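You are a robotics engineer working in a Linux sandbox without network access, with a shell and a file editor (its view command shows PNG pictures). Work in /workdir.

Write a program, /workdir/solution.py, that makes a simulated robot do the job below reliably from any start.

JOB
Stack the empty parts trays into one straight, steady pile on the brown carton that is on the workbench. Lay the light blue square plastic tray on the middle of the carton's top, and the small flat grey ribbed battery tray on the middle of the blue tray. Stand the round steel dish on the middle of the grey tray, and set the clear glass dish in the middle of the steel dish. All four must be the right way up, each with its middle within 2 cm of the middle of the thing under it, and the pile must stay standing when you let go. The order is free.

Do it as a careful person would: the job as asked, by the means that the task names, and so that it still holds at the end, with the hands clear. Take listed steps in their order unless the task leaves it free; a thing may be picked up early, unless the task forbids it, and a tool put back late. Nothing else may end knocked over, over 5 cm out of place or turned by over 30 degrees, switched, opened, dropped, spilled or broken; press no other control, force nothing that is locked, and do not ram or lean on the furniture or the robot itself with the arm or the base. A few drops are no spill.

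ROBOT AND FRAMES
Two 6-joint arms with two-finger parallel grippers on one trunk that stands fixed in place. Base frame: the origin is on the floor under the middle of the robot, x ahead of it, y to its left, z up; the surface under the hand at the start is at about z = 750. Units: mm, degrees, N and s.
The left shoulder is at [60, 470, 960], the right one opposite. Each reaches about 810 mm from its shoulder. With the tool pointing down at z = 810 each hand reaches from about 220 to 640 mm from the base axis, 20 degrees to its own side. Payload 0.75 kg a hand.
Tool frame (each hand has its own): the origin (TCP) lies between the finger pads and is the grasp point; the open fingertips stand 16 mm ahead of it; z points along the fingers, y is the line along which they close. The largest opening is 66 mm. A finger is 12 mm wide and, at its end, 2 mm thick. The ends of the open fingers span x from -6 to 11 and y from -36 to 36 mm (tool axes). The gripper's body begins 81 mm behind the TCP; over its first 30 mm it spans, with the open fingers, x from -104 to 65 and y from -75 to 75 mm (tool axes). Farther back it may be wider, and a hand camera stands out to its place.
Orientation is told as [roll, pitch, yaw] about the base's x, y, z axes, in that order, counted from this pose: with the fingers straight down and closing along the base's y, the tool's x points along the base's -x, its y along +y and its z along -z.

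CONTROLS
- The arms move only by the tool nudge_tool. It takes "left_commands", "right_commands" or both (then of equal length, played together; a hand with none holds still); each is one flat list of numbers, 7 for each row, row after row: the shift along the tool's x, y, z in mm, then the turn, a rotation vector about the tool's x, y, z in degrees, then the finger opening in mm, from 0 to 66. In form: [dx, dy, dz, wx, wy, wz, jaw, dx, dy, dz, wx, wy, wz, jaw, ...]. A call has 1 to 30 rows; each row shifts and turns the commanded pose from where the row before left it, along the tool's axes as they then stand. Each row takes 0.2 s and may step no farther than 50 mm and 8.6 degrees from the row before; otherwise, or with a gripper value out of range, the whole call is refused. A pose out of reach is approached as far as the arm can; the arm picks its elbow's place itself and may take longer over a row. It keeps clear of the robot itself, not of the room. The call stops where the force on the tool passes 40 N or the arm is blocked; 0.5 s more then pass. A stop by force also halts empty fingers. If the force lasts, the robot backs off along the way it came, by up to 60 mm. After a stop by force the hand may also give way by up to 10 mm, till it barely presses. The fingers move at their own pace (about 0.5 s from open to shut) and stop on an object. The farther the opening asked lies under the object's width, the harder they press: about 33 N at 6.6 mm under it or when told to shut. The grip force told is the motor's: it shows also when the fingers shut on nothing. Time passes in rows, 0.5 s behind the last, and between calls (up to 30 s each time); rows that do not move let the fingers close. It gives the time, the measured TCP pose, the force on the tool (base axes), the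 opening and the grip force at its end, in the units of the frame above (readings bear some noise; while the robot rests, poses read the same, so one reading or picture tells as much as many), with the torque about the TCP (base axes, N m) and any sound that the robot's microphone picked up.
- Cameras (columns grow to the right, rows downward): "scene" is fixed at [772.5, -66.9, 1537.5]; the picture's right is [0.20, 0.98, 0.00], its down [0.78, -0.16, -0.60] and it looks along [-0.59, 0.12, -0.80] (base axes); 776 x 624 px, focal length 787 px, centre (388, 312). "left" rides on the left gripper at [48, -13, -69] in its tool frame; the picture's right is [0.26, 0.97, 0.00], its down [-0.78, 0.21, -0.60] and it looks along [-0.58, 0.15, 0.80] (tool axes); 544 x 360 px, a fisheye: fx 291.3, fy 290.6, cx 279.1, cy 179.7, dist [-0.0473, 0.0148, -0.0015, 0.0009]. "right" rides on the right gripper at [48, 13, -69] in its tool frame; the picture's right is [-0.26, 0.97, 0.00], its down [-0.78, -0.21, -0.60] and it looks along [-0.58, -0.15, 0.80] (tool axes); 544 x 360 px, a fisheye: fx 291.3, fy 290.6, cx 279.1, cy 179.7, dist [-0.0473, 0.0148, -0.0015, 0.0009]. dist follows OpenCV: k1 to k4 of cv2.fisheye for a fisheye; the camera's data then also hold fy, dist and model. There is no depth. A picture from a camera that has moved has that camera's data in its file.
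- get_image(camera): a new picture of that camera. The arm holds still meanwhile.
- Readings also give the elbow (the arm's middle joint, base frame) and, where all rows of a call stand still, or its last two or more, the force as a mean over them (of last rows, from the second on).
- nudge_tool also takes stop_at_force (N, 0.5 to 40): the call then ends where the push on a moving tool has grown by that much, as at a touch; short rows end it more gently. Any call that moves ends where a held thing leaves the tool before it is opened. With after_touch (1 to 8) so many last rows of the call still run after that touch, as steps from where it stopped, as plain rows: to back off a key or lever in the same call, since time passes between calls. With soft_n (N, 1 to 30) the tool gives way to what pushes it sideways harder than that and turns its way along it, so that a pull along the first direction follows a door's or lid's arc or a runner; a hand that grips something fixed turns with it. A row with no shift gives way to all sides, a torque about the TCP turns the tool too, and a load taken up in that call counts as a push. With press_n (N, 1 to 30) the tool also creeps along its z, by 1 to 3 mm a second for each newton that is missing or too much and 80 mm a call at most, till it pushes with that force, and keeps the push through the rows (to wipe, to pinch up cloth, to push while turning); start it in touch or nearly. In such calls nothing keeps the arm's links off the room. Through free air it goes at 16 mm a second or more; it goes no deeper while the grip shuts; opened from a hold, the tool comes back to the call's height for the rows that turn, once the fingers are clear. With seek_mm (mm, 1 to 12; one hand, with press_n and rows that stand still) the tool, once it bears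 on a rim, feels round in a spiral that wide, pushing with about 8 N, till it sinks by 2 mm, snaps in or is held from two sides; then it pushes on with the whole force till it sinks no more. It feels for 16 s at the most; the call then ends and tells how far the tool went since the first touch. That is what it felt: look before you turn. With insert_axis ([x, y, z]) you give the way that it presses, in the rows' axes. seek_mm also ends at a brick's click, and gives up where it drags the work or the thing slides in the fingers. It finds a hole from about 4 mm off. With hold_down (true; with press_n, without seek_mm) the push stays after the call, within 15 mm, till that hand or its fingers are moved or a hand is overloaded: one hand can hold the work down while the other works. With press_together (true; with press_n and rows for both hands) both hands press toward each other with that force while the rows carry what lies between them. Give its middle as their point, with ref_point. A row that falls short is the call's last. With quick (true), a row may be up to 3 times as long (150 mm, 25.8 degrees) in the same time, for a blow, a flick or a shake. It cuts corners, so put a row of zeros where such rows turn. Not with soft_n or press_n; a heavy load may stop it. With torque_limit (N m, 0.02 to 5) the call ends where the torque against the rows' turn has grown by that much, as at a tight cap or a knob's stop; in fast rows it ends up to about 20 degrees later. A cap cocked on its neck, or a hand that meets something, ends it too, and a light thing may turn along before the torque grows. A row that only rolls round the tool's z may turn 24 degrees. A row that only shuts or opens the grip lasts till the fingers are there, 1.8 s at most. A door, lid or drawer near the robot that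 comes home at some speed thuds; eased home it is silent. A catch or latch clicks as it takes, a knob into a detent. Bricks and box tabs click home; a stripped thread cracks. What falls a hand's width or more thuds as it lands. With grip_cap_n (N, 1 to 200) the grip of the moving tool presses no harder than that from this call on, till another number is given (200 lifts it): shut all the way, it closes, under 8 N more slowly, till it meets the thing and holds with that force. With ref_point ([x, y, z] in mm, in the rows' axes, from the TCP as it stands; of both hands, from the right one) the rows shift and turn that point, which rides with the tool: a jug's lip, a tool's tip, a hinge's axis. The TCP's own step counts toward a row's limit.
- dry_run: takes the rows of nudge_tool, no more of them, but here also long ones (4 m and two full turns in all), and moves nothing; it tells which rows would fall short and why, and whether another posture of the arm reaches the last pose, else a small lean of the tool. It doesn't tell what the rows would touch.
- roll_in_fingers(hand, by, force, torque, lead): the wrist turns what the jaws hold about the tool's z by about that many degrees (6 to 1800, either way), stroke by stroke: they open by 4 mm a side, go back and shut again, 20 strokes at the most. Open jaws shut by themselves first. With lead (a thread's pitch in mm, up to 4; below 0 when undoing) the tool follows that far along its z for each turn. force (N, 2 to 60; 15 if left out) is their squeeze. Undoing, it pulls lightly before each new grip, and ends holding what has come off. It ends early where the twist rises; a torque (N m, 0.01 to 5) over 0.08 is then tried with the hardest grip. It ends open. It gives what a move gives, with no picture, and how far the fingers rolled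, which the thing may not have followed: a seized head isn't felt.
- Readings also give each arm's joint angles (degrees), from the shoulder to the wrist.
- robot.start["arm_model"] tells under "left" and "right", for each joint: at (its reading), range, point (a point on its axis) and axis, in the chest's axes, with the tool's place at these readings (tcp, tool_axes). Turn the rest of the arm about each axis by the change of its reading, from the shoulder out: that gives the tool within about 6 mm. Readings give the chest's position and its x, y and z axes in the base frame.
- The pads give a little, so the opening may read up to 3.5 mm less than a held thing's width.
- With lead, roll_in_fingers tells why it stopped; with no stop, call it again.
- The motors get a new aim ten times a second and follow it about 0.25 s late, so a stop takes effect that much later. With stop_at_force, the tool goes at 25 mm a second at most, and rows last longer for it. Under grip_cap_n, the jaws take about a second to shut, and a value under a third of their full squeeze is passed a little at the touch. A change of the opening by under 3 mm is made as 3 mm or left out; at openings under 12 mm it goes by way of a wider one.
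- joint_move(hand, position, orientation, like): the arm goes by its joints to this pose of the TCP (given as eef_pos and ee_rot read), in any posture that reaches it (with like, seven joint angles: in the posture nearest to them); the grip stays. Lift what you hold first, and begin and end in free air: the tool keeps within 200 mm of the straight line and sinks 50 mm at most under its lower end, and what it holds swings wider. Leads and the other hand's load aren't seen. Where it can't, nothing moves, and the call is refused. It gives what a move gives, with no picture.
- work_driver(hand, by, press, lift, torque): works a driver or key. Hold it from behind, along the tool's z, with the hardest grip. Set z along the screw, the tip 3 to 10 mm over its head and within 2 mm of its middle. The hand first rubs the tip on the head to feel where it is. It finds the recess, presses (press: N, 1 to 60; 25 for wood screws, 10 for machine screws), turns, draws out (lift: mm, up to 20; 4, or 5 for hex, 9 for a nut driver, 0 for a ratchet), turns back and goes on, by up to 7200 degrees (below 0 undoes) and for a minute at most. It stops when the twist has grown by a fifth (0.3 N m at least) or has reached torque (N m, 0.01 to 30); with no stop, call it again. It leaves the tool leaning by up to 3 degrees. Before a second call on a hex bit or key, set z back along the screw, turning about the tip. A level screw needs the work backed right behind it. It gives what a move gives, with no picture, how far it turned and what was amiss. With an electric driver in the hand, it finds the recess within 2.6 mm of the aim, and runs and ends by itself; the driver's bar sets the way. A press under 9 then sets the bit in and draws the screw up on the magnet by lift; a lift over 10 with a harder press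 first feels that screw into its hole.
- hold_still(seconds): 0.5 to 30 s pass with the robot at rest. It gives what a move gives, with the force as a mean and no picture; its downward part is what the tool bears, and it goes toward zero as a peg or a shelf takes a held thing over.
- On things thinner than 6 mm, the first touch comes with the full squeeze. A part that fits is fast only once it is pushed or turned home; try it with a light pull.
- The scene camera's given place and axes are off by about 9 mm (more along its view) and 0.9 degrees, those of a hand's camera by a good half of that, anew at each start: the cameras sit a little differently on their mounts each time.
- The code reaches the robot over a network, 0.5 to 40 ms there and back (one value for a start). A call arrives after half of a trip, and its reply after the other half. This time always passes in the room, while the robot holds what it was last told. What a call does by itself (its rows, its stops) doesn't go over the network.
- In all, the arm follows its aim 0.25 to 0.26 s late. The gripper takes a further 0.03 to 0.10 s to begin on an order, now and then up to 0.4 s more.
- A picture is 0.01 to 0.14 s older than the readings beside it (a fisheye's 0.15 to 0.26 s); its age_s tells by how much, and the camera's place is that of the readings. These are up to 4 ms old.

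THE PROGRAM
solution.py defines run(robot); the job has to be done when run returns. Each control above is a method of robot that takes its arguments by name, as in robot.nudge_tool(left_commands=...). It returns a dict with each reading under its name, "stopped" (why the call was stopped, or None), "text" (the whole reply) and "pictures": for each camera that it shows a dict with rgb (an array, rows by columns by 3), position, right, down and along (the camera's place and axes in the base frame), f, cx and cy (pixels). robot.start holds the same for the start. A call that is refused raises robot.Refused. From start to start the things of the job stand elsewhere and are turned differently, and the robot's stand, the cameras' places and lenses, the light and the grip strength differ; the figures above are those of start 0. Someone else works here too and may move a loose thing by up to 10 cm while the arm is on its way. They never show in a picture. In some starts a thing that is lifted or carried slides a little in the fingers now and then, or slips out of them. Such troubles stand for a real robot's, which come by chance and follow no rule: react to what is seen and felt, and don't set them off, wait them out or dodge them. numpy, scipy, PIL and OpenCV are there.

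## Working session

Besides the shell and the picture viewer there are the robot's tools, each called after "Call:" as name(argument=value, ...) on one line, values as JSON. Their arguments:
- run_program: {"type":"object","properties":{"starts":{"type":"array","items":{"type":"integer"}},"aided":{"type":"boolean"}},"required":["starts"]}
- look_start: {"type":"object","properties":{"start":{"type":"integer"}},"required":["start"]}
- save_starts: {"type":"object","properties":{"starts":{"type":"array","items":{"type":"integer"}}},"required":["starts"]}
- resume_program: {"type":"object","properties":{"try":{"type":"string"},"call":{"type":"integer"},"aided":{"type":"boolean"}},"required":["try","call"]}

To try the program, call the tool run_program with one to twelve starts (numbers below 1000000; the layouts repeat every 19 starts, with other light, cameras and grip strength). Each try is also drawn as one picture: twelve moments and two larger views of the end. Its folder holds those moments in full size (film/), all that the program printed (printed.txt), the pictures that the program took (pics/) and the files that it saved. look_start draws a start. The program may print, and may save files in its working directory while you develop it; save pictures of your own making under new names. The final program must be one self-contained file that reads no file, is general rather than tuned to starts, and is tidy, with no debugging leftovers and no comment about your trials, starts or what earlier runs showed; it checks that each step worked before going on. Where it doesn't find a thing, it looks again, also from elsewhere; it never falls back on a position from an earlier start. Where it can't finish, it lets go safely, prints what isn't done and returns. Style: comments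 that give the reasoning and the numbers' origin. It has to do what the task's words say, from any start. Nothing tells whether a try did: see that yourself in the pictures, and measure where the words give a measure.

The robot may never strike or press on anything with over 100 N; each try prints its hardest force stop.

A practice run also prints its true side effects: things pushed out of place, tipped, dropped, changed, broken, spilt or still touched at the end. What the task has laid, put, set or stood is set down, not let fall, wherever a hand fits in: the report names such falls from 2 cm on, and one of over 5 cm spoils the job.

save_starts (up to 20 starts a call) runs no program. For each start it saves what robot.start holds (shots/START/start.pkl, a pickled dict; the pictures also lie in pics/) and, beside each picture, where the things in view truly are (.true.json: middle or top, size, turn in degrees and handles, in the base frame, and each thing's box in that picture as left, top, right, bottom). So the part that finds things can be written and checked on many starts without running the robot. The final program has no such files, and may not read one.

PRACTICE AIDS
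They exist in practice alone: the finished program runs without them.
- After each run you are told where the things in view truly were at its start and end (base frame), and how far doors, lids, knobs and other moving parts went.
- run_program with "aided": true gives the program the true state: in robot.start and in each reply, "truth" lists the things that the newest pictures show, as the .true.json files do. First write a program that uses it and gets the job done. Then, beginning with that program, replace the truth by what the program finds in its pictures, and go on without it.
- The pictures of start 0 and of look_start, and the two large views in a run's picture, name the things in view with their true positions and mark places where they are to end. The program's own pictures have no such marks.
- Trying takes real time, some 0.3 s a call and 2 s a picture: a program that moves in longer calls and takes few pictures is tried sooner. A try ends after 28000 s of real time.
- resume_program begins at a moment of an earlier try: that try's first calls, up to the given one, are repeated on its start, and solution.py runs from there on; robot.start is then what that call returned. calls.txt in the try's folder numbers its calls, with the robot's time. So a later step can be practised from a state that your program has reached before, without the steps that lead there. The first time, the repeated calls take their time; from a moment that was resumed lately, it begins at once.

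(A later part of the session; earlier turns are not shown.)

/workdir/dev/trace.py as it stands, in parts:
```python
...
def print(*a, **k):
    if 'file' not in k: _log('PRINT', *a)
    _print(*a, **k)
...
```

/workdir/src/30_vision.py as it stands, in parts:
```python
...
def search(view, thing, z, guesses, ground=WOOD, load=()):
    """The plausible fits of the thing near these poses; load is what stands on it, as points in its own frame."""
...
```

```bash
cd /workdir; cat src/40_arm.py src/50_plan.py; cat dev/inject_d.py dev/trace.py dev/ed.py
```

```text
# ---------------------------------------------------------------------------------------------------------------------
# An arm

# Corners of one finger in the tool frame with the jaws shut, as measured in the hand camera's picture, and of the
# gripper's body and camera as the robot's description gives them.
TIP_NEAR, TIP_FAR, TIP_BACK = (8.5, 0, 15.3), (-1.4, 0, 15.3), (8.5, 1.7, 15.3)
BACK_EDGE, FAR_EDGE = (14.3, 14.8, -14), (-15.4, 3.9, -24)
FINGER_WEDGE = [TIP_NEAR, TIP_FAR, TIP_BACK, BACK_EDGE, FAR_EDGE, (18, 25, -34), (16, 2, -34), (-28, 6, -60)]
FINGER_ROOT = [(x, y, z) for x, z in ((22, -31), (29, -40), (28, -56), (0, -60)) for y in (1, 14, 27)]
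HAND_BODY = ([(x, y, -81) for x in (-35, 35) for y in (-75, -40, 0, 40, 75)]
             + [(x, y, -81) for x in (-104, 65) for y in (-30, 30)] + [(48, 0, -60), (40, 0, -140)])

# Shoulder to wrist with the elbow still bent by 40 degrees. On a straighter arm the joints' friction alone reads as
# the 40 N that stop a move.
REACH = 578


def on_finger(points, opening, side):
    return (np.array(points, float) + [0, opening / 2, 0]) * [1, side, 1]


class Arm:
    """Keeps three things apart: the commanded pose, the joints as they are read (q), and the tool as it truly is."""

    JOINTS = [0, 1, 3, 4, 5, 6]     # of the seven that are told, the third never moves
    # Aim minus reading at which each joint comes to rest after a move to smaller, and to larger, angles: friction,
    # and at the shoulder the arm's weight. These are measured means; each arm refines them as it moves.
    LAG = np.array([[-0.2, -1.8, -0.4, 0.05, -0.35, -0.3], [0.1, 0.65, 0.5, 0.35, 0.2, 0.1]])

    def __init__(self, robot, side):
        self.robot, self.side = robot, side
        self.sign = 1 if side == 'left' else -1
        model = robot.start['arm_model'][side]
        chest = Pose(np.transpose(robot.start['chest axes']), robot.start['chest position'])
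        self.home = np.array(model['at'])[self.JOINTS]
        self.points = chest(np.array(model['point'])[self.JOINTS])
        self.axes = np.array(model['axis'])[self.JOINTS] @ chest.R.T
        self.axes /= np.linalg.norm(self.axes, axis=1, keepdims=True)
        self.home_tool = chest @ Pose(Rotation.from_matrix(np.transpose(model['tool_axes'])).as_matrix(), model['tcp'])
        self.shoulder = self.points[1]
        self.links = np.linalg.norm(np.diff([*self.points[[1, 2, 4]], self.home_tool.p], axis=0), axis=1)
        self.lag = self.LAG.copy()
        # True minus read angles: some degrees, most of it in the wrist, yet only about 6 mm at the fingertips.
        self.bias = np.zeros(6)
        J = self.forward(self.home)[1]
        self.bias_cov = np.linalg.inv(np.diag(np.array([1.5, 1.5, 1.5, 3, 2, 3.5]) ** -2) + J[:3].T @ J[:3] / 6 ** 2)
        self.read(robot.start)
        self.command = self.forward(self.q)[0]
        self.jaw = 66
        self.mount = self.find_mount(robot.start['pictures'][side])
        self.wood = np.zeros(3)
        self.wood = self.view(robot.start['pictures'][side]).bench_tint()

    def forward(self, q):
        """The tool's pose at these joint angles, and its Jacobian."""
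        so_far, points, axes = Pose(np.eye(3), np.zeros(3)), [], []
        for point, axis, angle in zip(self.points, self.axes, q - self.home):
            points.append(so_far(point))
            axes.append(so_far.R @ axis)
            R = turn(axis * angle)
            so_far = so_far @ Pose(R, point - R @ point)
        tool = so_far @ self.home_tool
        return tool, np.hstack([np.radians(np.cross(axes, tool.p - points)), axes]).T

    def inverse(self, pose, q):
        """The joint angles for the pose, in the posture of q."""
        for _ in range(40):
            tool, J = self.forward(q)
            error = pose.minus(tool)
            if np.abs(error).max() < 0.01:
                break
            step = np.linalg.solve(J.T @ J + 0.01 * np.eye(6), J.T @ error)
            q = q + step * min(1, 15 / np.abs(step).max())
        return q

    def wrist(self, tool):
        """The wrist's centre as seen from the shoulder."""
        return tool.p - self.links[2] * tool.R[:, 2] - self.shoulder

    def azimuth(self, point):
        return np.degrees(np.arctan2(*(point - self.shoulder)[1::-1]))

    def posture(self, tool):
        """Distance from shoulder to wrist, and the forearm's roll, the wrist's bend and the hand's spin."""
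        wrist = self.wrist(tool)
        distance = np.linalg.norm(wrist)
        upper, fore, _ = self.links
        droop = np.arccos(np.clip((fore ** 2 + distance ** 2 - upper ** 2) / (2 * fore * distance), -1, 1))
        forearm = Rotation.from_euler('ZY', [np.arctan2(wrist[1], wrist[0]), droop - np.arcsin(wrist[2] / distance)])
        hand = Rotation.from_matrix(tool.R[:, ::-1] * [1, 1, -1])
        return (distance, *(forearm.inv() * hand).as_euler('XYX', degrees=True))

    def within_reach(self, tool):
        wrist = self.wrist(tool)
        return tool.moved(wrist * min(0, (REACH + 10) / np.linalg.norm(wrist) - 1))

    def read(self, reply):
        # The angles are told to a tenth of a degree, a millimetre at the tool, so they are refined from its pose.
        R = Rotation.from_euler('xyz', reply[self.side + '_ee_rot'], degrees=True).as_matrix() @ DOWN
        joints = np.array(reply[self.side + '_joint angles'])[self.JOINTS]
        self.q = self.inverse(Pose(R, reply[self.side + '_eef_pos']), joints)
        self.opening = reply[self.side + '_width']

    @property
    def tool(self):
        return self.forward(self.q + self.bias)[0]

    def send(self, pose, jaw=None, speed=120, rest=1):
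        """Takes the commanded pose straight to pose, in rows of 0.2 s and at most 6 degrees, then rests some rows."""
        self.jaw = self.jaw if jaw is None else jaw
        shift, spin = pose.p - self.command.p, turn_of(self.command.R.T @ pose.R)
        n = int(max(1, np.ceil(np.linalg.norm(shift) / (0.2 * speed)), np.ceil(np.linalg.norm(spin) / 6)))
        rows = [[*(self.command.R @ turn(spin * i / n)).T @ shift / n, *spin / n, self.jaw] for i in range(n)]
        rows += [[0] * 6 + [self.jaw]] * rest
        for i in range(0, len(rows), 30):
            flat = [float(v) for row in rows[i:i + 30] for v in row]
            reply = self.robot.nudge_tool(**{self.side + '_commands': flat})
            self.read(reply)
            if reply['stopped']:
                self.command = self.forward(self.q)[0]
                raise Trouble(f"the {self.side} arm's move ended early ({reply['stopped']})")
        self.command = pose

    def move(self, pose, jaw=None, speed=120, within=None, touching=False):
        """Brings the true tool to pose, correcting up to four times if it has to come within some mm of it.

        Each joint is aimed beyond its goal by its lag for the way it has to go. If it fell short, its aim is moved
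        on by what is missing; if it is nearly there (about 0.5 mm at the tool), it is left alone. A move that may
        end in a touch says nothing about the lag, and its push is kept.
        """
        pose = self.within_reach(pose)
        goal = self.inverse(pose, self.q + self.bias) - self.bias
        aim, joints, way = self.inverse(self.command, self.q), np.arange(6), np.full(6, -1)
        for _ in range(5 if within else 1):
            start, error, before = self.q, goal - self.q, way
            way = (error > 0).astype(int)
            fresh = np.where(way == before, aim + error, goal + self.lag[way, joints])
            aim = np.where(np.abs(error) > [0.04, 0.05, 0.08, 0.15, 0.15, 0.3], fresh, aim)
            self.send(self.forward(aim)[0], jaw, speed)
            if not touching:
                # Only joints that really ran are learnt from. The bounds keep an unforeseen touch from being
                # taken for friction, and the aim from winding up against it.
                lag = np.clip(aim - self.q, self.LAG[way, joints] - 0.9, self.LAG[way, joints] + 0.9)
                self.lag[way, joints] += 0.5 * (lag - self.lag[way, joints]) * (np.abs(self.q - start) > 0.8)
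                aim = self.q + np.clip(aim - self.q, self.LAG[0] - 1.3, self.LAG[1] + 1.3)
                self.command = self.forward(aim)[0]
            if within and np.linalg.norm(self.tool.p - pose.p) < within:
                break

    def set_jaw(self, jaw):
        """Waits a second, since the fingers may begin 0.5 s late and need 0.5 s."""
        self.send(self.command, jaw, rest=4)

    def relax(self):
        """Takes the spring load out of the joints by commanding the very pose that they have."""
        self.send(self.forward(self.q)[0], speed=40)

    def view(self, picture):
        tool = self.tool
        fingers = [tool(on_finger(part, self.opening, s)) for part in (FINGER_WEDGE, FINGER_ROOT) for s in (1, -1)]
        return View(picture, tool @ self.mount, self.wood).without(*fingers)

    def look(self):
        return self.view(self.robot.get_image(camera=self.side)['pictures'][self.side])

    def find_mount(self, picture):
        """The camera's true pose in the tool frame, from where the open fingers show in its picture.

        The told place is off by about 5 mm along each axis, so the fits begin out to three times that.
        """
        lines = (TIP_BACK, BACK_EDGE), (TIP_NEAR, TIP_FAR), (TIP_FAR, FAR_EDGE)
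        edges = np.vstack([segment(*on_finger(line, self.opening, s), step=1.5) for line in lines for s in (1, -1)])
        told = self.tool.inv() @ camera_of(picture)
        view, belief = View(picture, told), believe(level(0, 0, 0), (9, 9, 9, 0.4, 0.4, 0.4))
        fits = [fit(view, lambda eye: edges, 0.3, belief, level(*start), (24, 12, 6, 3, 2))
                for start in itertools.product((-15, -5, 5, 15), repeat=3)]
        return max(fits, key=lambda found: found.score).pose.inv() @ told

    def learn_level(self, view, found, z, yaw=None):
        """Corrects the bias by a thing that is known to stand level at height z (and turned by yaw, if given).

        This is a Kalman step; a measurement that is far off is trusted less. Returns the thing's corrected pose.
        """
        tool, J = self.forward(self.q + self.bias)
        n = 3 if yaw is None else 4
        H = np.vstack([J[2] + np.radians(np.cross(J[3:].T, found.pose.p - tool.p))[:, 2], J[3:]])[:n]
        error = level(*found.pose.p[:2], z, found.pose.yaw if yaw is None else yaw).minus(found.pose)[2:2 + n]
        cov = self.bias_cov + 0.15 ** 2 * np.eye(6)     # the bias drifts with posture and load
        noise = (np.linalg.inv(found.weight)[2:, 2:] + np.diag([1.5, 0.5, 0.5, 1.5]) ** 2)[:n, :n]
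        noise *= max(1, error @ np.linalg.solve(H @ cov @ H.T + noise, error) / 12)
        gain = cov @ H.T @ np.linalg.inv(H @ cov @ H.T + noise)
        self.bias = self.bias + gain @ error
        self.bias_cov = cov - gain @ H @ cov
        view.camera = self.tool @ self.mount
        pose = self.tool @ tool.inv() @ found.pose
        return level(*pose.p[:2], z, pose.yaw)


# ---------------------------------------------------------------------------------------------------------------------
# Choosing arm and grasp. Costs are scaled so that each term is 1 where it begins to matter; inf is impossible.

LEANS = (5, 14, 22, 29, 35, 41, 47)         # of the hand along the wall: it reaches farther, but grips less deeply
PLATFORM_FRONT, PLATFORM_TOP = 185, 850     # x and z of the plate on which the arms stand

Plan = namedtuple('Plan', 'cost arm grasp way_out goal')
NO_PLAN = Plan(np.inf, None, None, None, None)


def grasp_pose(thing, arm, lean, wall):
    """The tool's pose in the thing's frame, and the direction up the wall in which the fingers come and go."""
    grip, side = thing.grip, level(0, 0, 0, wall)
    roll = turn([arm.sign * grip.slope, 0, 0])
    R = roll @ turn([0, -lean, 0]) @ DOWN
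    # The middle of the part of the pads that bears goes on the wall, their lowest corner to the height of the tips.
    p = [-grip.back, -arm.sign * grip.walls[wall], 0] - R @ [3.5, 0, 15.3 - grip.depth / 2]
    p[2] = grip.tip - min((R @ TIP_NEAR)[2], (R @ TIP_FAR)[2])
    return side @ Pose(R, p), side.R @ roll[:, 2]


def wrist_is_free(roll, bend, spin):
    """Well inside the joints' ranges, and not so straight that the forearm would have to whirl round."""
    return abs(roll) < 100 and bend > 18 and abs(spin) < 150


def strain(arm, tool):
    distance, roll, bend, spin = arm.posture(tool)
    if distance > REACH or not wrist_is_free(roll, bend, spin):
        return np.inf
    return (max(0, distance - 500) / 55) ** 2 + (max(0, 40 - bend) / 15) ** 2 + (roll / 80) ** 2 + (spin / 110) ** 2


def crowding(tool, opening, obstacles):
    """The cost of the hand coming nearer than 25 mm to the platform, the bench or another thing."""
    points = tool(np.vstack([HAND_BODY, *(on_finger(FINGER_WEDGE + FINGER_ROOT, opening, s) for s in (1, -1))]))
    gaps = [np.maximum(points[:, 0] - PLATFORM_FRONT, points[:, 2] - PLATFORM_TOP),
            points[:len(HAND_BODY), 2] - BENCH - 10]
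    gap = np.concatenate(gaps + [thing.gap(pose, points) for thing, pose in obstacles]).min()
    return np.inf if gap < 3 else (max(0, 25 - gap) / 10) ** 2


def grasp_cost(arm, thing, pose, grasp, where):
    """The cost of having the thing in this grasp at pose, and 50 mm over it. What lies under it is no obstacle."""
    cost = strain(arm, pose @ grasp)
    if cost == np.inf:
        return cost
    beside = [(other, at) for other, at in where.items() if other is not thing and at.beside(pose) > 40]
    return (cost + strain(arm, (pose @ grasp).raised(50))) / 2 + crowding(pose @ grasp, thing.grip.opening, beside)


def easy_way(arm, first, last):
    """Whether the straight way between two tool poses keeps the wrist bent and its joints in range."""
    height = max(first.p[2], last.p[2]) + 40
    first, last = (tool.raised(height - tool.p[2]) for tool in (first, last))
    way = last.minus(first)
    return all(wrist_is_free(*arm.posture(first.moved(part * way))[1:]) for part in (0.2, 0.4, 0.6, 0.8))


def distaste(arm, grasp, failed):
    """A grasp like one that has failed costs more, so that the same mishap is not repeated for ever."""
    return sum(0.7 for plan in failed if plan.arm is arm and np.linalg.norm(plan.grasp.minus(grasp)[3:]) < 25)


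def best_plan(arms, thing, start, goals, where, failed=()):
    """The cheapest way to take the thing from start to one of the goals; arms and goals each come with a cost."""
    plans = []
    for (arm, handicap), lean in itertools.product(arms.items(), LEANS):
        picks = [(grasp_cost(arm, thing, start, grasp, where) + distaste(arm, grasp, failed), grasp, way_out)
                 for grasp, way_out in (grasp_pose(thing, arm, lean, wall) for wall in thing.grip.walls)]
        plans += [Plan(cost + grasp_cost(arm, thing, goal, grasp, where) + extra + handicap + (lean / 28) ** 2,
                       arm, grasp, way_out, goal)
                  for cost, grasp, way_out in sorted(picks, key=lambda pick: pick[0])[:3] if cost < np.inf
                  for goal, extra in goals]
    for plan in sorted(plans, key=lambda plan: plan.cost):
        if plan.cost < np.inf and easy_way(plan.arm, start @ plan.grasp, plan.goal @ plan.grasp):
            return plan
    return NO_PLAN


def seats(thing, under):
    """The poses in which the thing sits on the middle of the one under it, which has the pose given."""
    # The grey tray, 84 mm long, fits into the blue one (96 x 82 mm inside) only lengthwise.
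    yaws = (under.yaw + 90, under.yaw - 90) if thing is GREY else under.yaw + np.arange(0, 360, 15)
    return [level(*under.p[:2], under.p[2] + thing.under.seat, yaw) for yaw in yaws]


def look_pose(arm, point, distance, swing):
    """The steepest tool pose in reach that has the point at that distance from the camera, clear of the fingers."""
    for lean in (10, 20, 30, 40):
        R = turn([0, 0, arm.azimuth(point) + swing * arm.sign]) @ turn([0, -lean, 0]) @ DOWN
        tool = Pose(R, point - R @ (arm.mount.p + distance * np.array([-0.4, 0.1 * arm.sign, 0.91])))
        if np.linalg.norm(arm.wrist(tool)) < REACH - 15:
            break
    return tool



# ---- development: each thing leaves the fingers once, unannounced, at one of the first looks over the pile ----
_rng = np.random.default_rng(int(time.time())); _when = {t: int(_rng.integers(0, 3)) for t in ORDER}; _sp = Job.sight_pile
def _drop(self, weight):
    thing, arm = self.held.thing, self.held.arm
    _when[thing] -= 1
    if _when[thing] == -1:
        _log('PRINT INJECT drop', thing, (arm.tool @ self.held.pose).p - self.where[thing.under].p)
        arm.set_jaw(66); 
        if thing is not GREY: arm.move(arm.tool.raised(15))
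        arm.set_jaw(thing.grip.shut)
    return _sp(self, weight)
Job.sight_pile = _drop


# ---- development trace ----
import pickle, time, traceback
RELEASE = False
np.set_printoptions(precision=1, suppress=True, linewidth=200)
_LOG = open('log.txt', 'w'); _S = {'truth': None, 't': 0, 'n': 0, 'k': -1, 'job': None, 'views': []}
_NAME = {BLUE: 'board holder', GREY: 'battery tray', STEEL: 'steel parts dish', GLASS: 'glass dish', CARTON: 'sensor board carton'}
def _log(*a): print('%5.0f #%d' % (_S['t'], _S['n']), *a, file=_LOG, flush=True)
def _true(thing):
    for t in _S['truth'] or []:
        if t['name'] == _NAME.get(thing): return t
def _vs(thing, pose):
    t = _true(thing)
    if not t: return 'at %s y%.0f t%.1f' % (pose.p, pose.yaw, pose.tilt)
    return 'err %s yaw %.0f tilt %.1f/%d' % (pose([0, 0, thing.height / 2]) - t['centre'], 0 if thing.round else wrap(pose.yaw - t['yaw'], 180), pose.tilt, t['tilt'])
class _Spy:
    def __init__(s, r): s.r = r; s.start = r.start; s.Refused = r.Refused
    def __getattr__(s, k):
        f = getattr(s.r, k)
        def g(**kw):
            o = f(**kw); _S['n'] += 1; _S['k'] += k == 'get_image'
            _S['truth'] = o.get('truth', _S['truth']); _S['t'] = o.get('t', _S['t'])
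            if k == 'nudge_tool':
                _S['reply'] = o
                if o['stopped']: _log('STOPPED', o['stopped'])
                side = 'left' if 'left_commands' in kw else 'right'
                if np.linalg.norm(o[side + '_ft_force']) > 33: _log('   force', o[side + '_ft_force'])
            return o
        return g
def _wrap(cls, name, before=None, after=None):
    f = getattr(cls, name)
    def g(self, *a, **k):
        if before: before(self, *a, **k)
        o = f(self, *a, **k)
        if after: after(self, o, *a, **k)
        return o
    setattr(cls, name, g)
_track = track
def track(view, thing, belief, piled, starts):
    o = _track(view, thing, belief, piled, starts); expected = belief.pose
    job = _S['job']; role = 'hold' if job.held and job.held.thing is thing else 'track'
    _log('  ', role + ('*' if len(starts) > 9 else '+' if role == 'hold' and starts else ''), thing, '%.2f %.2f s%.0f' % (o.score, o.seen, o.surprise), o.pose.minus(expected), _vs(thing, o.pose), 'sp%.1f' % np.sqrt(np.linalg.eigvalsh(np.linalg.inv(o.weight)[:2, :2]).max()))
    _S['views'].append((_S['n'], thing.name, (view.camera.R, view.camera.p), (expected.R, expected.p), (o.pose.R, o.pose.p), np.packbits(view.hidden), (piled, view.wood, role), belief.weight, _true(thing), _S['k']))
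    return o
def _sight(self, o, view, thing):
    _log('   sight', thing, ' | '.join('%.2f %.2f z%d %s' % (f.score, f.seen, z, _vs(thing, f.pose)) for f, z in o[:1] + [x for x in o if x[0].pose.beside(o[0][0].pose) > 8][:1]))
    _S['views'].append((_S['n'], thing.name, (view.camera.R, view.camera.p), None, None, np.packbits(view.hidden), view.wood, None, _true(thing), _S['k']))
_wrap(Job, 'sightings', after=_sight)
def _plan(self, p, thing, *a):
    if p.arm is None: return _log('PLAN', thing, 'NONE')
    a, b = p.arm.posture(self.where[thing] @ p.grasp), p.arm.posture(p.goal @ p.grasp)
    _log('PLAN', thing, p.arm.side, '%.1f' % p.cost, 'lean %.0f' % np.degrees(np.arctan2(abs(p.grasp.R[2, 0]), abs(p.grasp.R[2, 2]))), np.round(a), np.round(b), 'goal', p.goal.p, '%.0f' % p.goal.yaw)
_wrap(Job, 'plan', after=_plan)
_wrap(Job, 'vantage', after=lambda self, o, goal, poor: _log('vantage', (o @ self.held.pose).p - goal.p))
for _n in ('pick', 'line_up', 'lower', 'let_go', 'inspect_pile', 'find', 'set_aside'):
    _wrap(Job, _n, before=(lambda n: lambda self, *a: _log(n))(_n))
def _state(self, o, *a):
    out = []
    for th in self.pile:
        t = _true(th)
        if t: out.append('%s %s t%d' % (th.name[:5], np.array(t['centre']) - [0, 0, th.height / 2], t['tilt']))
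    _log('PILE', *out)
_wrap(Job, 'inspect_pile', after=_state)
_wrap(Arm, 'set_jaw', after=lambda self, o, jaw: _log('   jaw', jaw, self.opening, _S['reply'][self.side + '_finger_force'], 'bias', self.bias))
def _moved(self, o, pose, jaw=None, speed=120, within=None, touching=False):
    e = self.tool.minus(pose)
    if touching or (within and np.linalg.norm(e[:3]) > 2) or np.linalg.norm(e[:3]) > 9: _log('   move', 'touch' if touching else '', e)
_wrap(Arm, 'move', after=_moved)
def _sent(self, o, *a, **k):
    if _S.get('release'):
        self.robot.get_image(camera=self.side); t = _true(_S['release'][0])
        _log('   release', self.tool.minus(_S['release'][1]), 'w', self.opening, t and (t['centre'], t['tilt']), _S['reply'][self.side + '_ft_force'])
if RELEASE:
    _wrap(Arm, 'send', after=_sent)
    _wrap(Job, 'let_go', before=lambda self, z: _S.update(release=(self.held.thing, self.held.arm.tool)) or _sent(self.held.arm, 0), after=lambda *a: _S.update(release=None))
_print = print
def print(*a, **k):
    if 'file' not in k: _log('PRINT', *a)
    _print(*a, **k)
def run(robot):
    t0 = time.process_time()
    try: _S['job'] = Job(_Spy(robot)); _S['job'].run()
    except Exception: _log(traceback.format_exc()); raise
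    finally: _log('cpu %.0f' % (time.process_time() - t0)); pickle.dump((_S['views'], {k: {a: b for a, b in v.items() if a != 'rgb'} for k, v in robot.start['pictures'].items()}), open('views.pkl', 'wb'))
_JL = open('joints.txt', 'w'); _send = Arm.send
def _sendlog(self, pose, jaw=None, speed=120, rest=1):
    q0 = self.q.copy(); a0 = self.inverse(self.command, self.q); p0 = self.tool.p
    try: _send(self, pose, jaw, speed, rest)
    finally:
        a = self.inverse(pose, self.q)
        _print(_S['n'], self.side, speed, *np.round(np.r_[q0, a0, a, self.q, self.lag.ravel(), self.tool.p - p0], 2), file=_JL, flush=True)
Arm.send = _sendlog
def sub(f,a,b,n=1):
    s=open(f).read(); assert a in s,(f,a); open(f,'w').write(s.replace(a,b,n))
def between(f,a,b,new):
    s=open(f).read(); i=s.index(a); j=s.index(b,i); open(f,'w').write(s[:i]+new+s[j:])
T='src/20_things.py';V='src/30_vision.py';A='src/40_arm.py';P='src/50_plan.py';J='src/60_job.py';TR='dev/trace.py'
```

```bash
cd /workdir; python3 dev/sum.py 034; cat dev/lg.sh; for s in 202 205 213 216; do echo == $s; grep -n "PRINT" runs/034_start$s/log.txt | cut -c1-170; done
```

```text
== 034_start202 718 #491 cpu 157
    #23 PRINT INJECT drop blue tray [ 1.3  1.2 74.1]
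    #27 slid from 0.20 hold* blue tray 0.34 0.48 s4 [-1.8 -2.8 -5.1 -4.1 -2.4 -0. ] err [ 5.9 -3.3 33.9] yaw 1 tilt 5.1/0 sp1.0
    #29 slid from 0.15 hold* blue tray 0.35 0.50 s4 [-2. -2.5 -4.2 -3.5 -3. 0.1] err [ 5.9 -3.4 35.7] yaw 1 tilt 5.2/0 sp0.7
    #31 slid from 0.22 hold* blue tray 0.35 0.50 s3 [-2.2 -2.3 -3.8 -3.1 -2.7 0. ] err [ 5.9 -3.4 36.9] yaw 1 tilt 4.8/0 sp0.7
    #32 PRINT Trouble: the blue tray is not seen in the fingers.
   #59 blue left 3.4 lean 5 | looks 3 rel [-0.1 -0.9] tilt 0.4/1 | tracbl 0.83 holdbl 0.71 tracca 0.68
    #84 PRINT INJECT drop grey tray [-25.6  -1.3  53.1]
    #92 PRINT Trouble: the grey tray is not seen in the fingers.
    #107 PRINT Trouble: the grey tray is no longer under the hand.
    #134 slid from 0.52 hold* grey tray 0.64 0.70 s1 [ 0.4 0.3 -0.4 -3.8 0.3 0.3] err [ 8.5 -4.1 -3.5] yaw -0 tilt 1.8/2 sp0.5
   #134 grey left 1.0 lean 5 | looks 3 rel [ 0.  -2.7] tilt 1.8/2 | tracgr 0.58 holdgr 0.52 tracbl 0.73
    #137 slid from 0.61 hold* grey tray 0.75 0.59 s2 [-0.4 1.5 3.5 3. -0. -0.2] err [ 8.1 -2.7 -1. ] yaw -0 tilt 2.5/1 sp0.5
    #169 PRINT INJECT drop steel dish [-0.4 -0.6 11. ]
    #173 slid from 0.11 hold* steel dish 0.63 0.58 s11 [ 1.4 0. -13.1 1.8 5.3 0.8] err [-6.4 0.9 1.7] yaw 0 tilt 4.3/2 sp1.5
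    #175 slid from 0.10 hold* steel dish 0.58 0.57 s9 [ 0.3 0.6 -11.3 4.1 7.2 1.5] err [-6.9 1.4 2.8] yaw 0 tilt 6.8/2 sp1.6
    #177 slid from 0.60 hold* steel dish 0.77 0.59 s2 [ 1.8 -0.9 -3.3 -3.1 -2.5 -1.4] err [-6.3 2. 0.1] yaw 0 tilt 4.2/6 sp1.8
   #183 steel right 0.8 lean 5 | looks 5 rel [-0.3 -0.9] tilt 0.2/1 | tracst 0.77 holdst 0.10 tracbl 0.76
    #210 PRINT INJECT drop glass dish [ 4.5  2.4 58.6]
    #219 PRINT Trouble: the glass dish is not seen in the fingers.
    #238 PRINT Trouble: the glass dish is no longer under the hand.
    #255 slid from 0.13 hold* glass dish 0.76 0.40 s4 [ 1.3 -1.5 7.8 6.3 -2.9 0. ] err [ 9. -2.8 0.4] yaw 0 tilt 7.5/8 sp2.7
   #262 glass left 0.1 lean 5 | looks 3 rel [ 2.  -0.4] tilt 0.3/2 | tracgl 0.49 holdgl 0.13 tracbl 0.89 tracst 0.21
    #264 slid from 0.38 hold* glass dish 0.75 0.39 s2 [ 1.5 0.5 5.4 2. -5.6 0.9] err [10.1 -2.3 0.6] yaw 0 tilt 6.3/7 sp2.6
    #266 slid from 0.58 hold* glass dish 0.80 0.40 s2 [-1.5 -0.6 -5.6 -2.3 5.2 -0.7] err [ 9.3 -1.6 -0.1] yaw 0 tilt 5.5/8 sp2.3
   #270 glass left 0.1 lean 5 | looks 6 rel [ 2.6 -0.4] tilt 0.1/2 | tracgl 0.49 holdgl 0.13 tracbl 0.87 tracst 0.21
    #272 slid from 0.40 hold* glass dish 0.75 0.39 s2 [ 1.4 0.7 5.1 2.4 -5.4 0.9] err [ 9.9 -1.8 -0.5] yaw 0 tilt 6.5/7 sp2.6
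    #274 slid from 0.59 hold* glass dish 0.81 0.40 s2 [-1.5 -0.8 -5.5 -2.2 5.2 -0.8] err [10. -1.7 -0.7] yaw 0 tilt 5.7/8 sp2.3
   #281 glass left 0.1 lean 5 | looks 9 rel [ 2.7 -0.5] tilt 0.1/2 | tracgl 0.49 holdgl 0.13 tracbl 0.87 tracst 0.21
    #283 slid from 0.47 hold* glass dish 0.75 0.40 s2 [ 1.4 0.6 4.8 2.1 -5. 0.8] err [10.5 -1.9 -0.8] yaw 0 tilt 6.1/6 sp2.5
    #285 slid from 0.61 hold* glass dish 0.80 0.40 s2 [-1.5 -0.7 -5. -2. 4.8 -0.7] err [10.1 -1.6 -1.7] yaw 0 tilt 5.3/8 sp2.3
   #290 glass left 0.1 lean 5 | looks 12 rel [ 3.4 -0.4] tilt 0.1/2 | tracgl 0.49 holdgl 0.13 tracbl 0.87 tracst 0.21
    #292 slid from 0.48 hold* glass dish 0.75 0.40 s2 [ 1.4 0.8 5. 2.1 -5.1 0.8] err [11. -1.8 -0.5] yaw 0 tilt 6.4/6 sp2.6
    #294 slid from 0.57 hold* glass dish 0.79 0.40 s2 [-1.5 -0.8 -5.2 -2. 4.9 -0.7] err [10.6 -1.4 -2. ] yaw 0 tilt 5.1/8 sp2.4
   #304 glass left 0.1 lean 5 | looks 16 rel [ 3.6 -0.5] tilt 0.2/3 | tracgl 0.49 holdgl 0.13 tracbl 0.87 tracst 0.21
    #306 slid from 0.57 hold* glass dish 0.75 0.40 s2 [ 1.4 0.6 4.6 2. -4.7 0.8] err [11.5 -1.7 -1.4] yaw 0 tilt 5.5/5 sp2.6
    #306 PRINT Trouble: the glass dish does not go down onto its seat.
    #306 set_aside
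    #312 slid from 0.35 hold* glass dish 0.60 0.37 s3 [ 1.8 0.5 5.2 -0.4 -6.3 0.9] err [10.7 -4.1 -1.3] yaw 0 tilt 6.7/8 sp2.9
    #314 slid from 0.38 hold* glass dish 0.61 0.37 s3 [ 1.9 0.7 5.4 -0.1 -6.8 0.9] err [10.9 -3.2 -1.5] yaw 0 tilt 7.2/9 sp2.9
    #338 PRINT Trouble: the fingers shut to 18.9 mm, which is not the glass dish.
    #351 PRINT Trouble: the glass dish is no longer under the hand.
    #358 PRINT Trouble: the glass dish is not where it was last seen.
    #439 PRINT Trouble: the glass dish is nowhere to be seen.
    #465 PRINT Trouble: the fingers shut to 18.9 mm, which is not the glass dish.
    #483 PRINT Trouble: the fingers shut to 18.9 mm, which is not the glass dish.
    #490 PRINT Trouble: the glass dish is not where it was last seen.
    #491 PRINT Not done: the glass dish is not on the middle of the steel dish.
   END blue 3 z800.0 t0 grey 6 z809.0 t0 steel 19 z817.5 t0
== 034_start205 1220 #798 cpu 314
    #20 PRINT INJECT drop blue tray [35.6 63.6 99.7]
    #29 PRINT Trouble: the blue tray is not seen in the fingers.
   #54 blue left 8.7 lean 5 | looks 3 rel [0.2 1.1] tilt 0.1/1 | tracbl 0.72 holdbl 0.71 tracca 0.87
    #82 PRINT INJECT drop grey tray [ 0.1 -0.4 37.5]
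    #85 slid from 0.19 hold* grey tray 0.44 0.53 s8 [ 3.1 6.4 10.8 8.5 -6.4 0.3] err [-2.7 5.4 40. ] yaw 0 tilt 10.7/0 sp2.4
    #87 slid from 0.16 hold* grey tray 0.37 0.91 s10 [ -2.2 -6.1 -12.5 -13. 5.7 -0.6] err [-7. -5.4 16.8] yaw -1 tilt 13.9/0 sp1.5
    #89 slid from 0.17 hold* grey tray 0.35 0.91 s10 [ -2.3 -5.3 -12.9 -12.8 6. 0.1] err [-6.7 -4.6 16.3] yaw -0 tilt 13.9/0 sp1.4
    #90 PRINT Trouble: the grey tray is not seen in the fingers.
   #114 grey left 2.7 lean 14 | looks 3 rel [-1.7 -2. ] tilt 1.3/3 | tracgr 0.70 holdgr 0.64 tracbl 0.74
    #116 slid from 0.57 hold* grey tray 0.72 0.59 s1 [-0.2 0.9 2.5 3.2 -1.2 -0.1] err [ 3.1 -4.8 0.5] yaw 0 tilt 4.4/3 sp0.5
    #138 PRINT INJECT drop steel dish [-12.1 -24.9  51.8]
    #142 slid from 0.33 hold* steel dish 0.51 0.61 s4 [ 1.5 -7.1 4.7 -7.6 -3.6 -3.5] err [ 3.7 5.8 66.7] yaw 0 tilt 10.3/16 sp1.4
    #144 slid from 0.34 hold* steel dish 0.51 0.61 s4 [ 1.4 -6.8 4.5 -7.7 -3.7 -3.5] err [ 3.7 6.2 67.1] yaw 0 tilt 10.5/16 sp1.4
    #146 slid from 0.34 hold* steel dish 0.50 0.61 s3 [ 1.5 -6.7 4.2 -7.8 -3.8 -3.5] err [ 3.7 6.5 67.3] yaw 0 tilt 10.5/16 sp1.4
    #150 slid from 0.43 hold* steel dish 0.53 0.61 s3 [-0.1 3.2 -3.5 -6.3 1.8 0.2] err [64. 11.8 42.2] yaw 0 tilt 7.2/16 sp1.5
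    #152 slid from 0.45 hold* steel dish 0.55 0.61 s3 [-0.1 3. -3.6 -6.3 1.7 0.2] err [63.9 11.9 42.4] yaw 0 tilt 7.0/16 sp1.5
    #154 slid from 0.42 hold* steel dish 0.52 0.62 s3 [-0. 2.9 -3.8 -6.5 1.8 0.1] err [63.7 12.1 42.5] yaw 0 tilt 7.3/16 sp1.5
    #158 slid from 0.10 hold* steel dish 0.57 0.71 s5 [-0.4 -5. -9.8 -3. 6.2 0.7] err [ 9.1 51.2 38. ] yaw 0 tilt 7.2/16 sp1.4
    #161 slid from 0.08 hold* steel dish 0.63 0.80 s7 [ 2. 1.5 -11.3 -3.1 5.7 2.4] err [14.6 36.4 14.4] yaw 0 tilt 6.1/16 sp1.6
    #168 PRINT Trouble: the steel dish is not seen in the fingers.
    #195 slid from 0.82 hold+ steel dish 0.88 0.53 s1 [ 0.6 -0.2 -1.5 -2.2 -1.4 -0.6] err [ 6.6 -2.1 -0.7] yaw 0 tilt 0.4/0 sp1.5
   #201 steel left 0.3 lean 5 | looks 3 rel [2.1 0.6] tilt 0.7/1 | tracst 0.70 holdst 0.82 tracbl 0.78
    #216 PRINT Trouble: the glass dish is no longer under the hand.
    #234 PRINT INJECT drop glass dish [-1.9  0.1 60.7]
    #243 PRINT Trouble: the glass dish is not seen in the fingers.
    #310 PRINT Trouble: the glass dish is nowhere to be seen.
    #377 PRINT Trouble: the glass dish is nowhere to be seen.
    #450 PRINT Trouble: the glass dish is nowhere to be seen.
    #523 PRINT Trouble: the glass dish is nowhere to be seen.
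    #596 PRINT Trouble: the glass dish is nowhere to be seen.
    #663 PRINT Trouble: the glass dish is nowhere to be seen.
    #730 PRINT Trouble: the glass dish is nowhere to be seen.
    #797 PRINT Trouble: the glass dish is nowhere to be seen.
    #798 PRINT Not done: the glass dish is not on the middle of the steel dish.
   END blue 1 z800.0 t0 grey 2 z809.0 t0 steel 1 z817.5 t0
== 034_start213 1625 #974 cpu 420
    #24 PRINT INJECT drop blue tray [-21.5 -10.6  98.4]
    #28 slid from 0.16 hold* blue tray 0.25 0.49 s7 [-3. 2. -7.1 -4.7 6.9 1.1] err [11.8 -1.2 54.1] yaw 1 tilt 9.4/0 sp0.7
    #33 PRINT Trouble: the blue tray is not seen in the fingers.
   #61 blue left 3.0 lean 5 | looks 3 rel [ 0.6 -0.7] tilt 0.1/1 | tracbl 0.77 holdbl 0.84 tracca 0.55
    #86 PRINT INJECT drop grey tray [ 0.9 -0.2 41.4]
    #89 slid from 0.31 hold* grey tray 0.57 0.66 s5 [-7.9 1.2 -6.9 0.3 2.4 -0.8] err [ 8.9 -2. 25.7] yaw 0 tilt 2.8/0 sp0.6
    #92 slid from 0.62 hold* grey tray 0.72 0.67 s2 [-2.7 -1.1 1.5 -2.5 -3.5 -1.8] err [13.2 -3.1 12. ] yaw -0 tilt 4.5/0 sp0.4
    #95 slid from 0.54 hold* grey tray 0.69 0.69 s4 [-1.8 -1.7 1.5 -2.7 -4.3 -2.1] err [13.7 -3.8 12.7] yaw -0 tilt 5.0/0 sp0.3
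   #97 grey left 1.4 lean 5 | looks 5 rel [-1.2 -0.9] tilt 1.4/0 | tracgr 0.70 holdgr 0.31 tracbl 0.79
    #123 PRINT INJECT drop steel dish [-1.6  1.1 55.7]
    #127 slid from 0.14 hold* steel dish 0.21 0.53 s3 [ 5.8 -4.8 3. 1.9 -2.7 -1.2] err [ 5.2 -7.6 62.8] yaw 0 tilt 2.7/0 sp1.6
    #131 slid from 0.16 hold* steel dish 0.26 0.44 s4 [-2.5 1. 3.3 -6.3 -5.9 -1.9] err [-3.4 0.5 65.3] yaw 0 tilt 8.6/0 sp1.5
    #132 PRINT Trouble: the steel dish is not seen in the fingers.
   #156 steel left 0.2 lean 5 | looks 3 rel [ 1.5 -0.2] tilt 0.3/1 | tracst 0.77 holdst 0.85 tracbl 0.89
    #158 slid from 0.83 hold+ steel dish 0.89 0.53 s0 [ 0.8 -1.4 -1.4 1.7 0.4 0.3] err [17.2 0.1 1. ] yaw 0 tilt 1.0/1 sp1.5
    #179 PRINT INJECT drop glass dish [-0.3  0.  60.6]
    #183 slid from 0.04 hold* glass dish 0.14 0.51 s4 [-4.5 8.3 3.6 2.2 -0.7 1.1] err [ 8.7 8.1 61.8] yaw 0 tilt 3.0/10 sp2.3
    #185 slid from 0.03 hold* glass dish 0.15 0.51 s4 [-4.5 8.4 3.4 1.9 -1. 1.1] err [ 8.5 8.2 62. ] yaw 0 tilt 2.7/10 sp2.2
    #187 slid from 0.04 hold* glass dish 0.15 0.51 s4 [-4.6 8.4 3.6 2.4 -0.4 1.1] err [ 8.6 7.6 62.4] yaw 0 tilt 3.1/10 sp2.3
    #188 PRINT Trouble: the glass dish is not seen in the fingers.
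    #281 PRINT Trouble: the glass dish is nowhere to be seen.
    #383 PRINT Trouble: the glass dish is nowhere to be seen.
    #429 PRINT Trouble: the glass dish is not where it was last seen.
    #498 PRINT Trouble: the glass dish is nowhere to be seen.
    #595 PRINT Trouble: the glass dish is nowhere to be seen.
    #687 PRINT Trouble: the glass dish is nowhere to be seen.
    #762 PRINT Trouble: the glass dish is nowhere to be seen.
    #868 PRINT Trouble: the glass dish is nowhere to be seen.
    #973 PRINT Trouble: the glass dish is nowhere to be seen.
    #974 PRINT Not done: the glass dish is not on the middle of the steel dish.
   END blue 2 z800.0 t0 grey 1 z809.0 t0 steel 9 z817.5 t0
== 034_start216 491 #280 cpu 174
    #27 PRINT INJECT drop blue tray [-1.6  1.7 53.7]
    #31 slid from 0.37 hold* blue tray 0.82 0.54 s3 [-1.9 1.7 -8.5 -2. 5. -0.2] err [-5.4 -0. 5.8] yaw 1 tilt 5.6/0 sp0.7
    #35 slid from 0.82 hold+ blue tray 0.88 0.56 s3 [-1.5 1.9 -5. -0.4 1.7 0.9] err [-4.6 -0.6 1.7] yaw 1 tilt 1.3/0 sp0.8
    #40 slid from 0.42 hold* blue tray 0.84 0.57 s9 [-3.2 3.6 -7.9 -0.7 3.9 1.2] err [-4. -1. 2.5] yaw 1 tilt 1.1/0 sp0.9
   #40 blue left 3.4 lean 5 | looks 5 rel [-0.6 -0.6] tilt 1.1/0 | tracbl 0.79 holdbl 0.37 tracca 0.66
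    #44 slid from 0.69 hold* blue tray 0.82 0.53 s4 [-1.6 2.1 6.1 -0.2 -1.5 0.6] err [-3.5 -0.3 -1.7] yaw 1 tilt 1.5/0 sp0.9
    #73 PRINT INJECT drop grey tray [-0.4  0.3 20.2]
    #78 slid from 0.45 hold* grey tray 0.71 0.66 s4 [-0.8 -6.9 -5.6 0.1 1.8 0.8] err [2.7 3.1 6.4] yaw 1 tilt 1.9/0 sp0.5
    #83 slid from 0.49 hold* grey tray 0.65 0.73 s4 [-0.4 -5.6 -4.1 5. 2.8 1.8] err [1.8 2.9 9. ] yaw 2 tilt 4.2/0 sp0.5
   #83 grey right 2.6 lean 22 | looks 6 rel [ 0.4 -1.6] tilt 4.2/0 | tracgr 0.75 holdgr 0.45 tracbl 0.71
    #84 force [-18.7, -27.7, -0.2]
    #87 slid from 0.34 hold* grey tray 0.73 0.65 s5 [-0.4 1.6 8.8 -0.3 -1.8 0.3] err [ 1.4 6.7 -0.2] yaw 0 tilt 1.9/0 sp0.4
    #104 PRINT Trouble: the pile cannot be checked, as the carton is not seen.
    #113 PRINT Trouble: the grey tray does not sit well on the blue tray.
    #130 PRINT Trouble: the grey tray is no longer under the hand.
    #138 PRINT Trouble: the grey tray is no longer under the hand.
    #145 PRINT Trouble: the grey tray is not where it was last seen.
    #160 PRINT Trouble: the grey tray is no longer under the hand.
    #170 PRINT Trouble: the grey tray is no longer under the hand.
    #177 PRINT Trouble: the grey tray is not where it was last seen.
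    #243 PRINT Trouble: the grey tray is no longer under the hand.
    #250 PRINT Trouble: the grey tray is not where it was last seen.
    #279 PRINT Trouble: the grey tray is not where it was last seen.
    #280 PRINT Not done: the grey tray is not on the middle of the blue tray.
    #280 PRINT Not done: the steel dish is not on the middle of the grey tray.
    #280 PRINT Not done: the glass dish is not on the middle of the steel dish.
   END blue 9 z800.0 t0
#!/bin/sh
# lg.sh run from to
awk -v a=$2 -v b=$3 '$2 ~ /^#/ {n=substr($2,2)+0; if(n>=a&&n<=b){$1="";print}}' /workdir/runs/$1/log.txt | sed 's/  */ /g; s/\[ /[/g; s/ tray//; s/ dish//; s/yaw 0 //' | cut -c1-135
== 202
27:   42 #23 PRINT INJECT drop blue tray [ 1.3  1.2 74.1]
39:   54 #32 PRINT Trouble: the blue tray is not seen in the fingers.
96:  142 #84 PRINT INJECT drop grey tray [-25.6  -1.3  53.1]
108:  151 #92 PRINT Trouble: the grey tray is not seen in the fingers.
123:  180 #107 PRINT Trouble: the grey tray is no longer under the hand.
191:  269 #169 PRINT INJECT drop steel dish [-0.4 -0.6 11. ]
240:  326 #210 PRINT INJECT drop glass dish [ 4.5  2.4 58.6]
252:  337 #219 PRINT Trouble: the glass dish is not seen in the fingers.
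272:  370 #238 PRINT Trouble: the glass dish is no longer under the hand.
388:  438 #306 PRINT Trouble: the glass dish does not go down onto its seat.
420:  482 #338 PRINT Trouble: the fingers shut to 18.9 mm, which is not the glass dish.
434:  499 #351 PRINT Trouble: the glass dish is no longer under the hand.
444:  507 #358 PRINT Trouble: the glass dish is not where it was last seen.
485:  633 #439 PRINT Trouble: the glass dish is nowhere to be seen.
510:  672 #465 PRINT Trouble: the fingers shut to 18.9 mm, which is not the glass dish.
528:  701 #483 PRINT Trouble: the fingers shut to 18.9 mm, which is not the glass dish.
538:  713 #490 PRINT Trouble: the glass dish is not where it was last seen.
540:  718 #491 PRINT Not done: the glass dish is not on the middle of the steel dish.
== 205
22:   38 #20 PRINT INJECT drop blue tray [35.6 63.6 99.7]
34:   49 #29 PRINT Trouble: the blue tray is not seen in the fingers.
95:  141 #82 PRINT INJECT drop grey tray [ 0.1 -0.4 37.5]
107:  150 #90 PRINT Trouble: the grey tray is not seen in the fingers.
166:  226 #138 PRINT INJECT drop steel dish [-12.1 -24.9  51.8]
209:  272 #168 PRINT Trouble: the steel dish is not seen in the fingers.
268:  336 #216 PRINT Trouble: the glass dish is no longer under the hand.
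287:  361 #234 PRINT INJECT drop glass dish [-1.9  0.1 60.7]
299:  371 #243 PRINT Trouble: the glass dish is not seen in the fingers.
330:  469 #310 PRINT Trouble: the glass dish is nowhere to be seen.
361:  566 #377 PRINT Trouble: the glass dish is nowhere to be seen.
395:  672 #450 PRINT Trouble: the glass dish is nowhere to be seen.
428:  782 #523 PRINT Trouble: the glass dish is nowhere to be seen.
462:  901 #596 PRINT Trouble: the glass dish is nowhere to be seen.
494: 1008 #663 PRINT Trouble: the glass dish is nowhere to be seen.
525: 1115 #730 PRINT Trouble: the glass dish is nowhere to be seen.
557: 1218 #797 PRINT Trouble: the glass dish is nowhere to be seen.
558: 1220 #798 PRINT Not done: the glass dish is not on the middle of the steel dish.
== 213
22:   45 #24 PRINT INJECT drop blue tray [-21.5 -10.6  98.4]
34:   56 #33 PRINT Trouble: the blue tray is not seen in the fingers.
98:  141 #86 PRINT INJECT drop grey tray [ 0.9 -0.2 41.4]
141:  201 #123 PRINT INJECT drop steel dish [-1.6  1.1 55.7]
153:  211 #132 PRINT Trouble: the steel dish is not seen in the fingers.
214:  276 #179 PRINT INJECT drop glass dish [-0.3  0.  60.6]
226:  286 #188 PRINT Trouble: the glass dish is not seen in the fingers.
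267:  437 #281 PRINT Trouble: the glass dish is nowhere to be seen.
311:  598 #383 PRINT Trouble: the glass dish is nowhere to be seen.
337:  675 #429 PRINT Trouble: the glass dish is not where it was last seen.
367:  791 #498 PRINT Trouble: the glass dish is nowhere to be seen.
411:  953 #595 PRINT Trouble: the glass dish is nowhere to be seen.
452: 1111 #687 PRINT Trouble: the glass dish is nowhere to be seen.
485: 1240 #762 PRINT Trouble: the glass dish is nowhere to be seen.
532: 1427 #868 PRINT Trouble: the glass dish is nowhere to be seen.
580: 1623 #973 PRINT Trouble: the glass dish is nowhere to be seen.
581: 1625 #974 PRINT Not done: the glass dish is not on the middle of the steel dish.
== 216
29:   46 #27 PRINT INJECT drop blue tray [-1.6  1.7 53.7]
77:  109 #73 PRINT INJECT drop grey tray [-0.4  0.3 20.2]
110:  165 #104 PRINT Trouble: the pile cannot be checked, as the carton is not seen.
122:  190 #113 PRINT Trouble: the grey tray does not sit well on the blue tray.
140:  231 #130 PRINT Trouble: the grey tray is no longer under the hand.
151:  246 #138 PRINT Trouble: the grey tray is no longer under the hand.
159:  259 #145 PRINT Trouble: the grey tray is not where it was last seen.
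174:  286 #160 PRINT Trouble: the grey tray is no longer under the hand.
186:  300 #170 PRINT Trouble: the grey tray is no longer under the hand.
195:  312 #177 PRINT Trouble: the grey tray is not where it was last seen.
234:  424 #243 PRINT Trouble: the grey tray is no longer under the hand.
243:  434 #250 PRINT Trouble: the grey tray is not where it was last seen.
263:  487 #279 PRINT Trouble: the grey tray is not where it was last seen.
264:  491 #280 PRINT Not done: the grey tray is not on the middle of the blue tray.
265:  491 #280 PRINT Not done: the steel dish is not on the middle of the grey tray.
266:  491 #280 PRINT Not done: the glass dish is not on the middle of the steel dish.
```

```bash
cd /workdir; python3 - <<'E'
import glob,re,collections
d=collections.defaultdict(list)
for f in sorted(glob.glob('runs/0[23]*/log.txt')):
    th=None
    for l in open(f):
        m=re.search(r'PLAN (\w+)',l)
        if m: th=m.group(1)
        m=re.search(r'jaw (0|30) ([-\d.]+) ([-\d.]+)',l)
        if m and th: d[th].append((float(m.group(2)),float(m.group(3)),f[5:17]))
for k,v in d.items():
    c=collections.Counter(round(x[0],1) for x in v)
    print(k,sorted(c.items()))
print([x for x in d['steel'] if x[0]<0.45])
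E
```

```text
blue [(0.0, 13), (2.6, 1), (2.7, 1), (2.8, 1), (2.9, 22), (3.0, 4), (3.1, 9), (3.2, 4)]
grey [(29.6, 4), (29.7, 5), (29.8, 1), (29.9, 1), (41.6, 2), (41.7, 4), (41.8, 17), (41.9, 7), (42.0, 9), (42.1, 1)]
steel [(0.0, 12), (0.8, 4), (0.9, 2), (1.0, 4), (1.1, 4), (1.2, 1), (1.3, 1), (1.4, 1), (1.5, 2), (1.6, 1), (1.7, 2), (1.8, 1), (1.9, 1), (2.0, 2), (2.1, 1), (2.2, 4), (2.3, 2), (2.4, 2)]
glass [(0.0, 15), (2.2, 4), (2.3, 3), (2.4, 1), (2.5, 3), (2.7, 1), (2.8, 2), (2.9, 2), (3.1, 2), (3.2, 1), (3.4, 1), (3.5, 2), (3.6, 3), (3.8, 3), (3.9, 2), (5.9, 1), (7.5, 1)]
[(0.0, 25.8, '034_start205'), (0.0, 25.8, '034_start205'), (0.0, 26.0, '034_start205'), (0.0, 25.8, '034_start205'), (0.0, 25.6, '034_start205'), (0.0, 26.0, '034_start205'), (0.0, 26.2, '034_start205'), (0.0, 26.2, '034_start205'), (0.0, 25.6, '034_start213'), (0.0, 25.8, '034_start213'), (0.0, 26.3, '034_start213'), (0.0, 25.8, '034_start213')]
```

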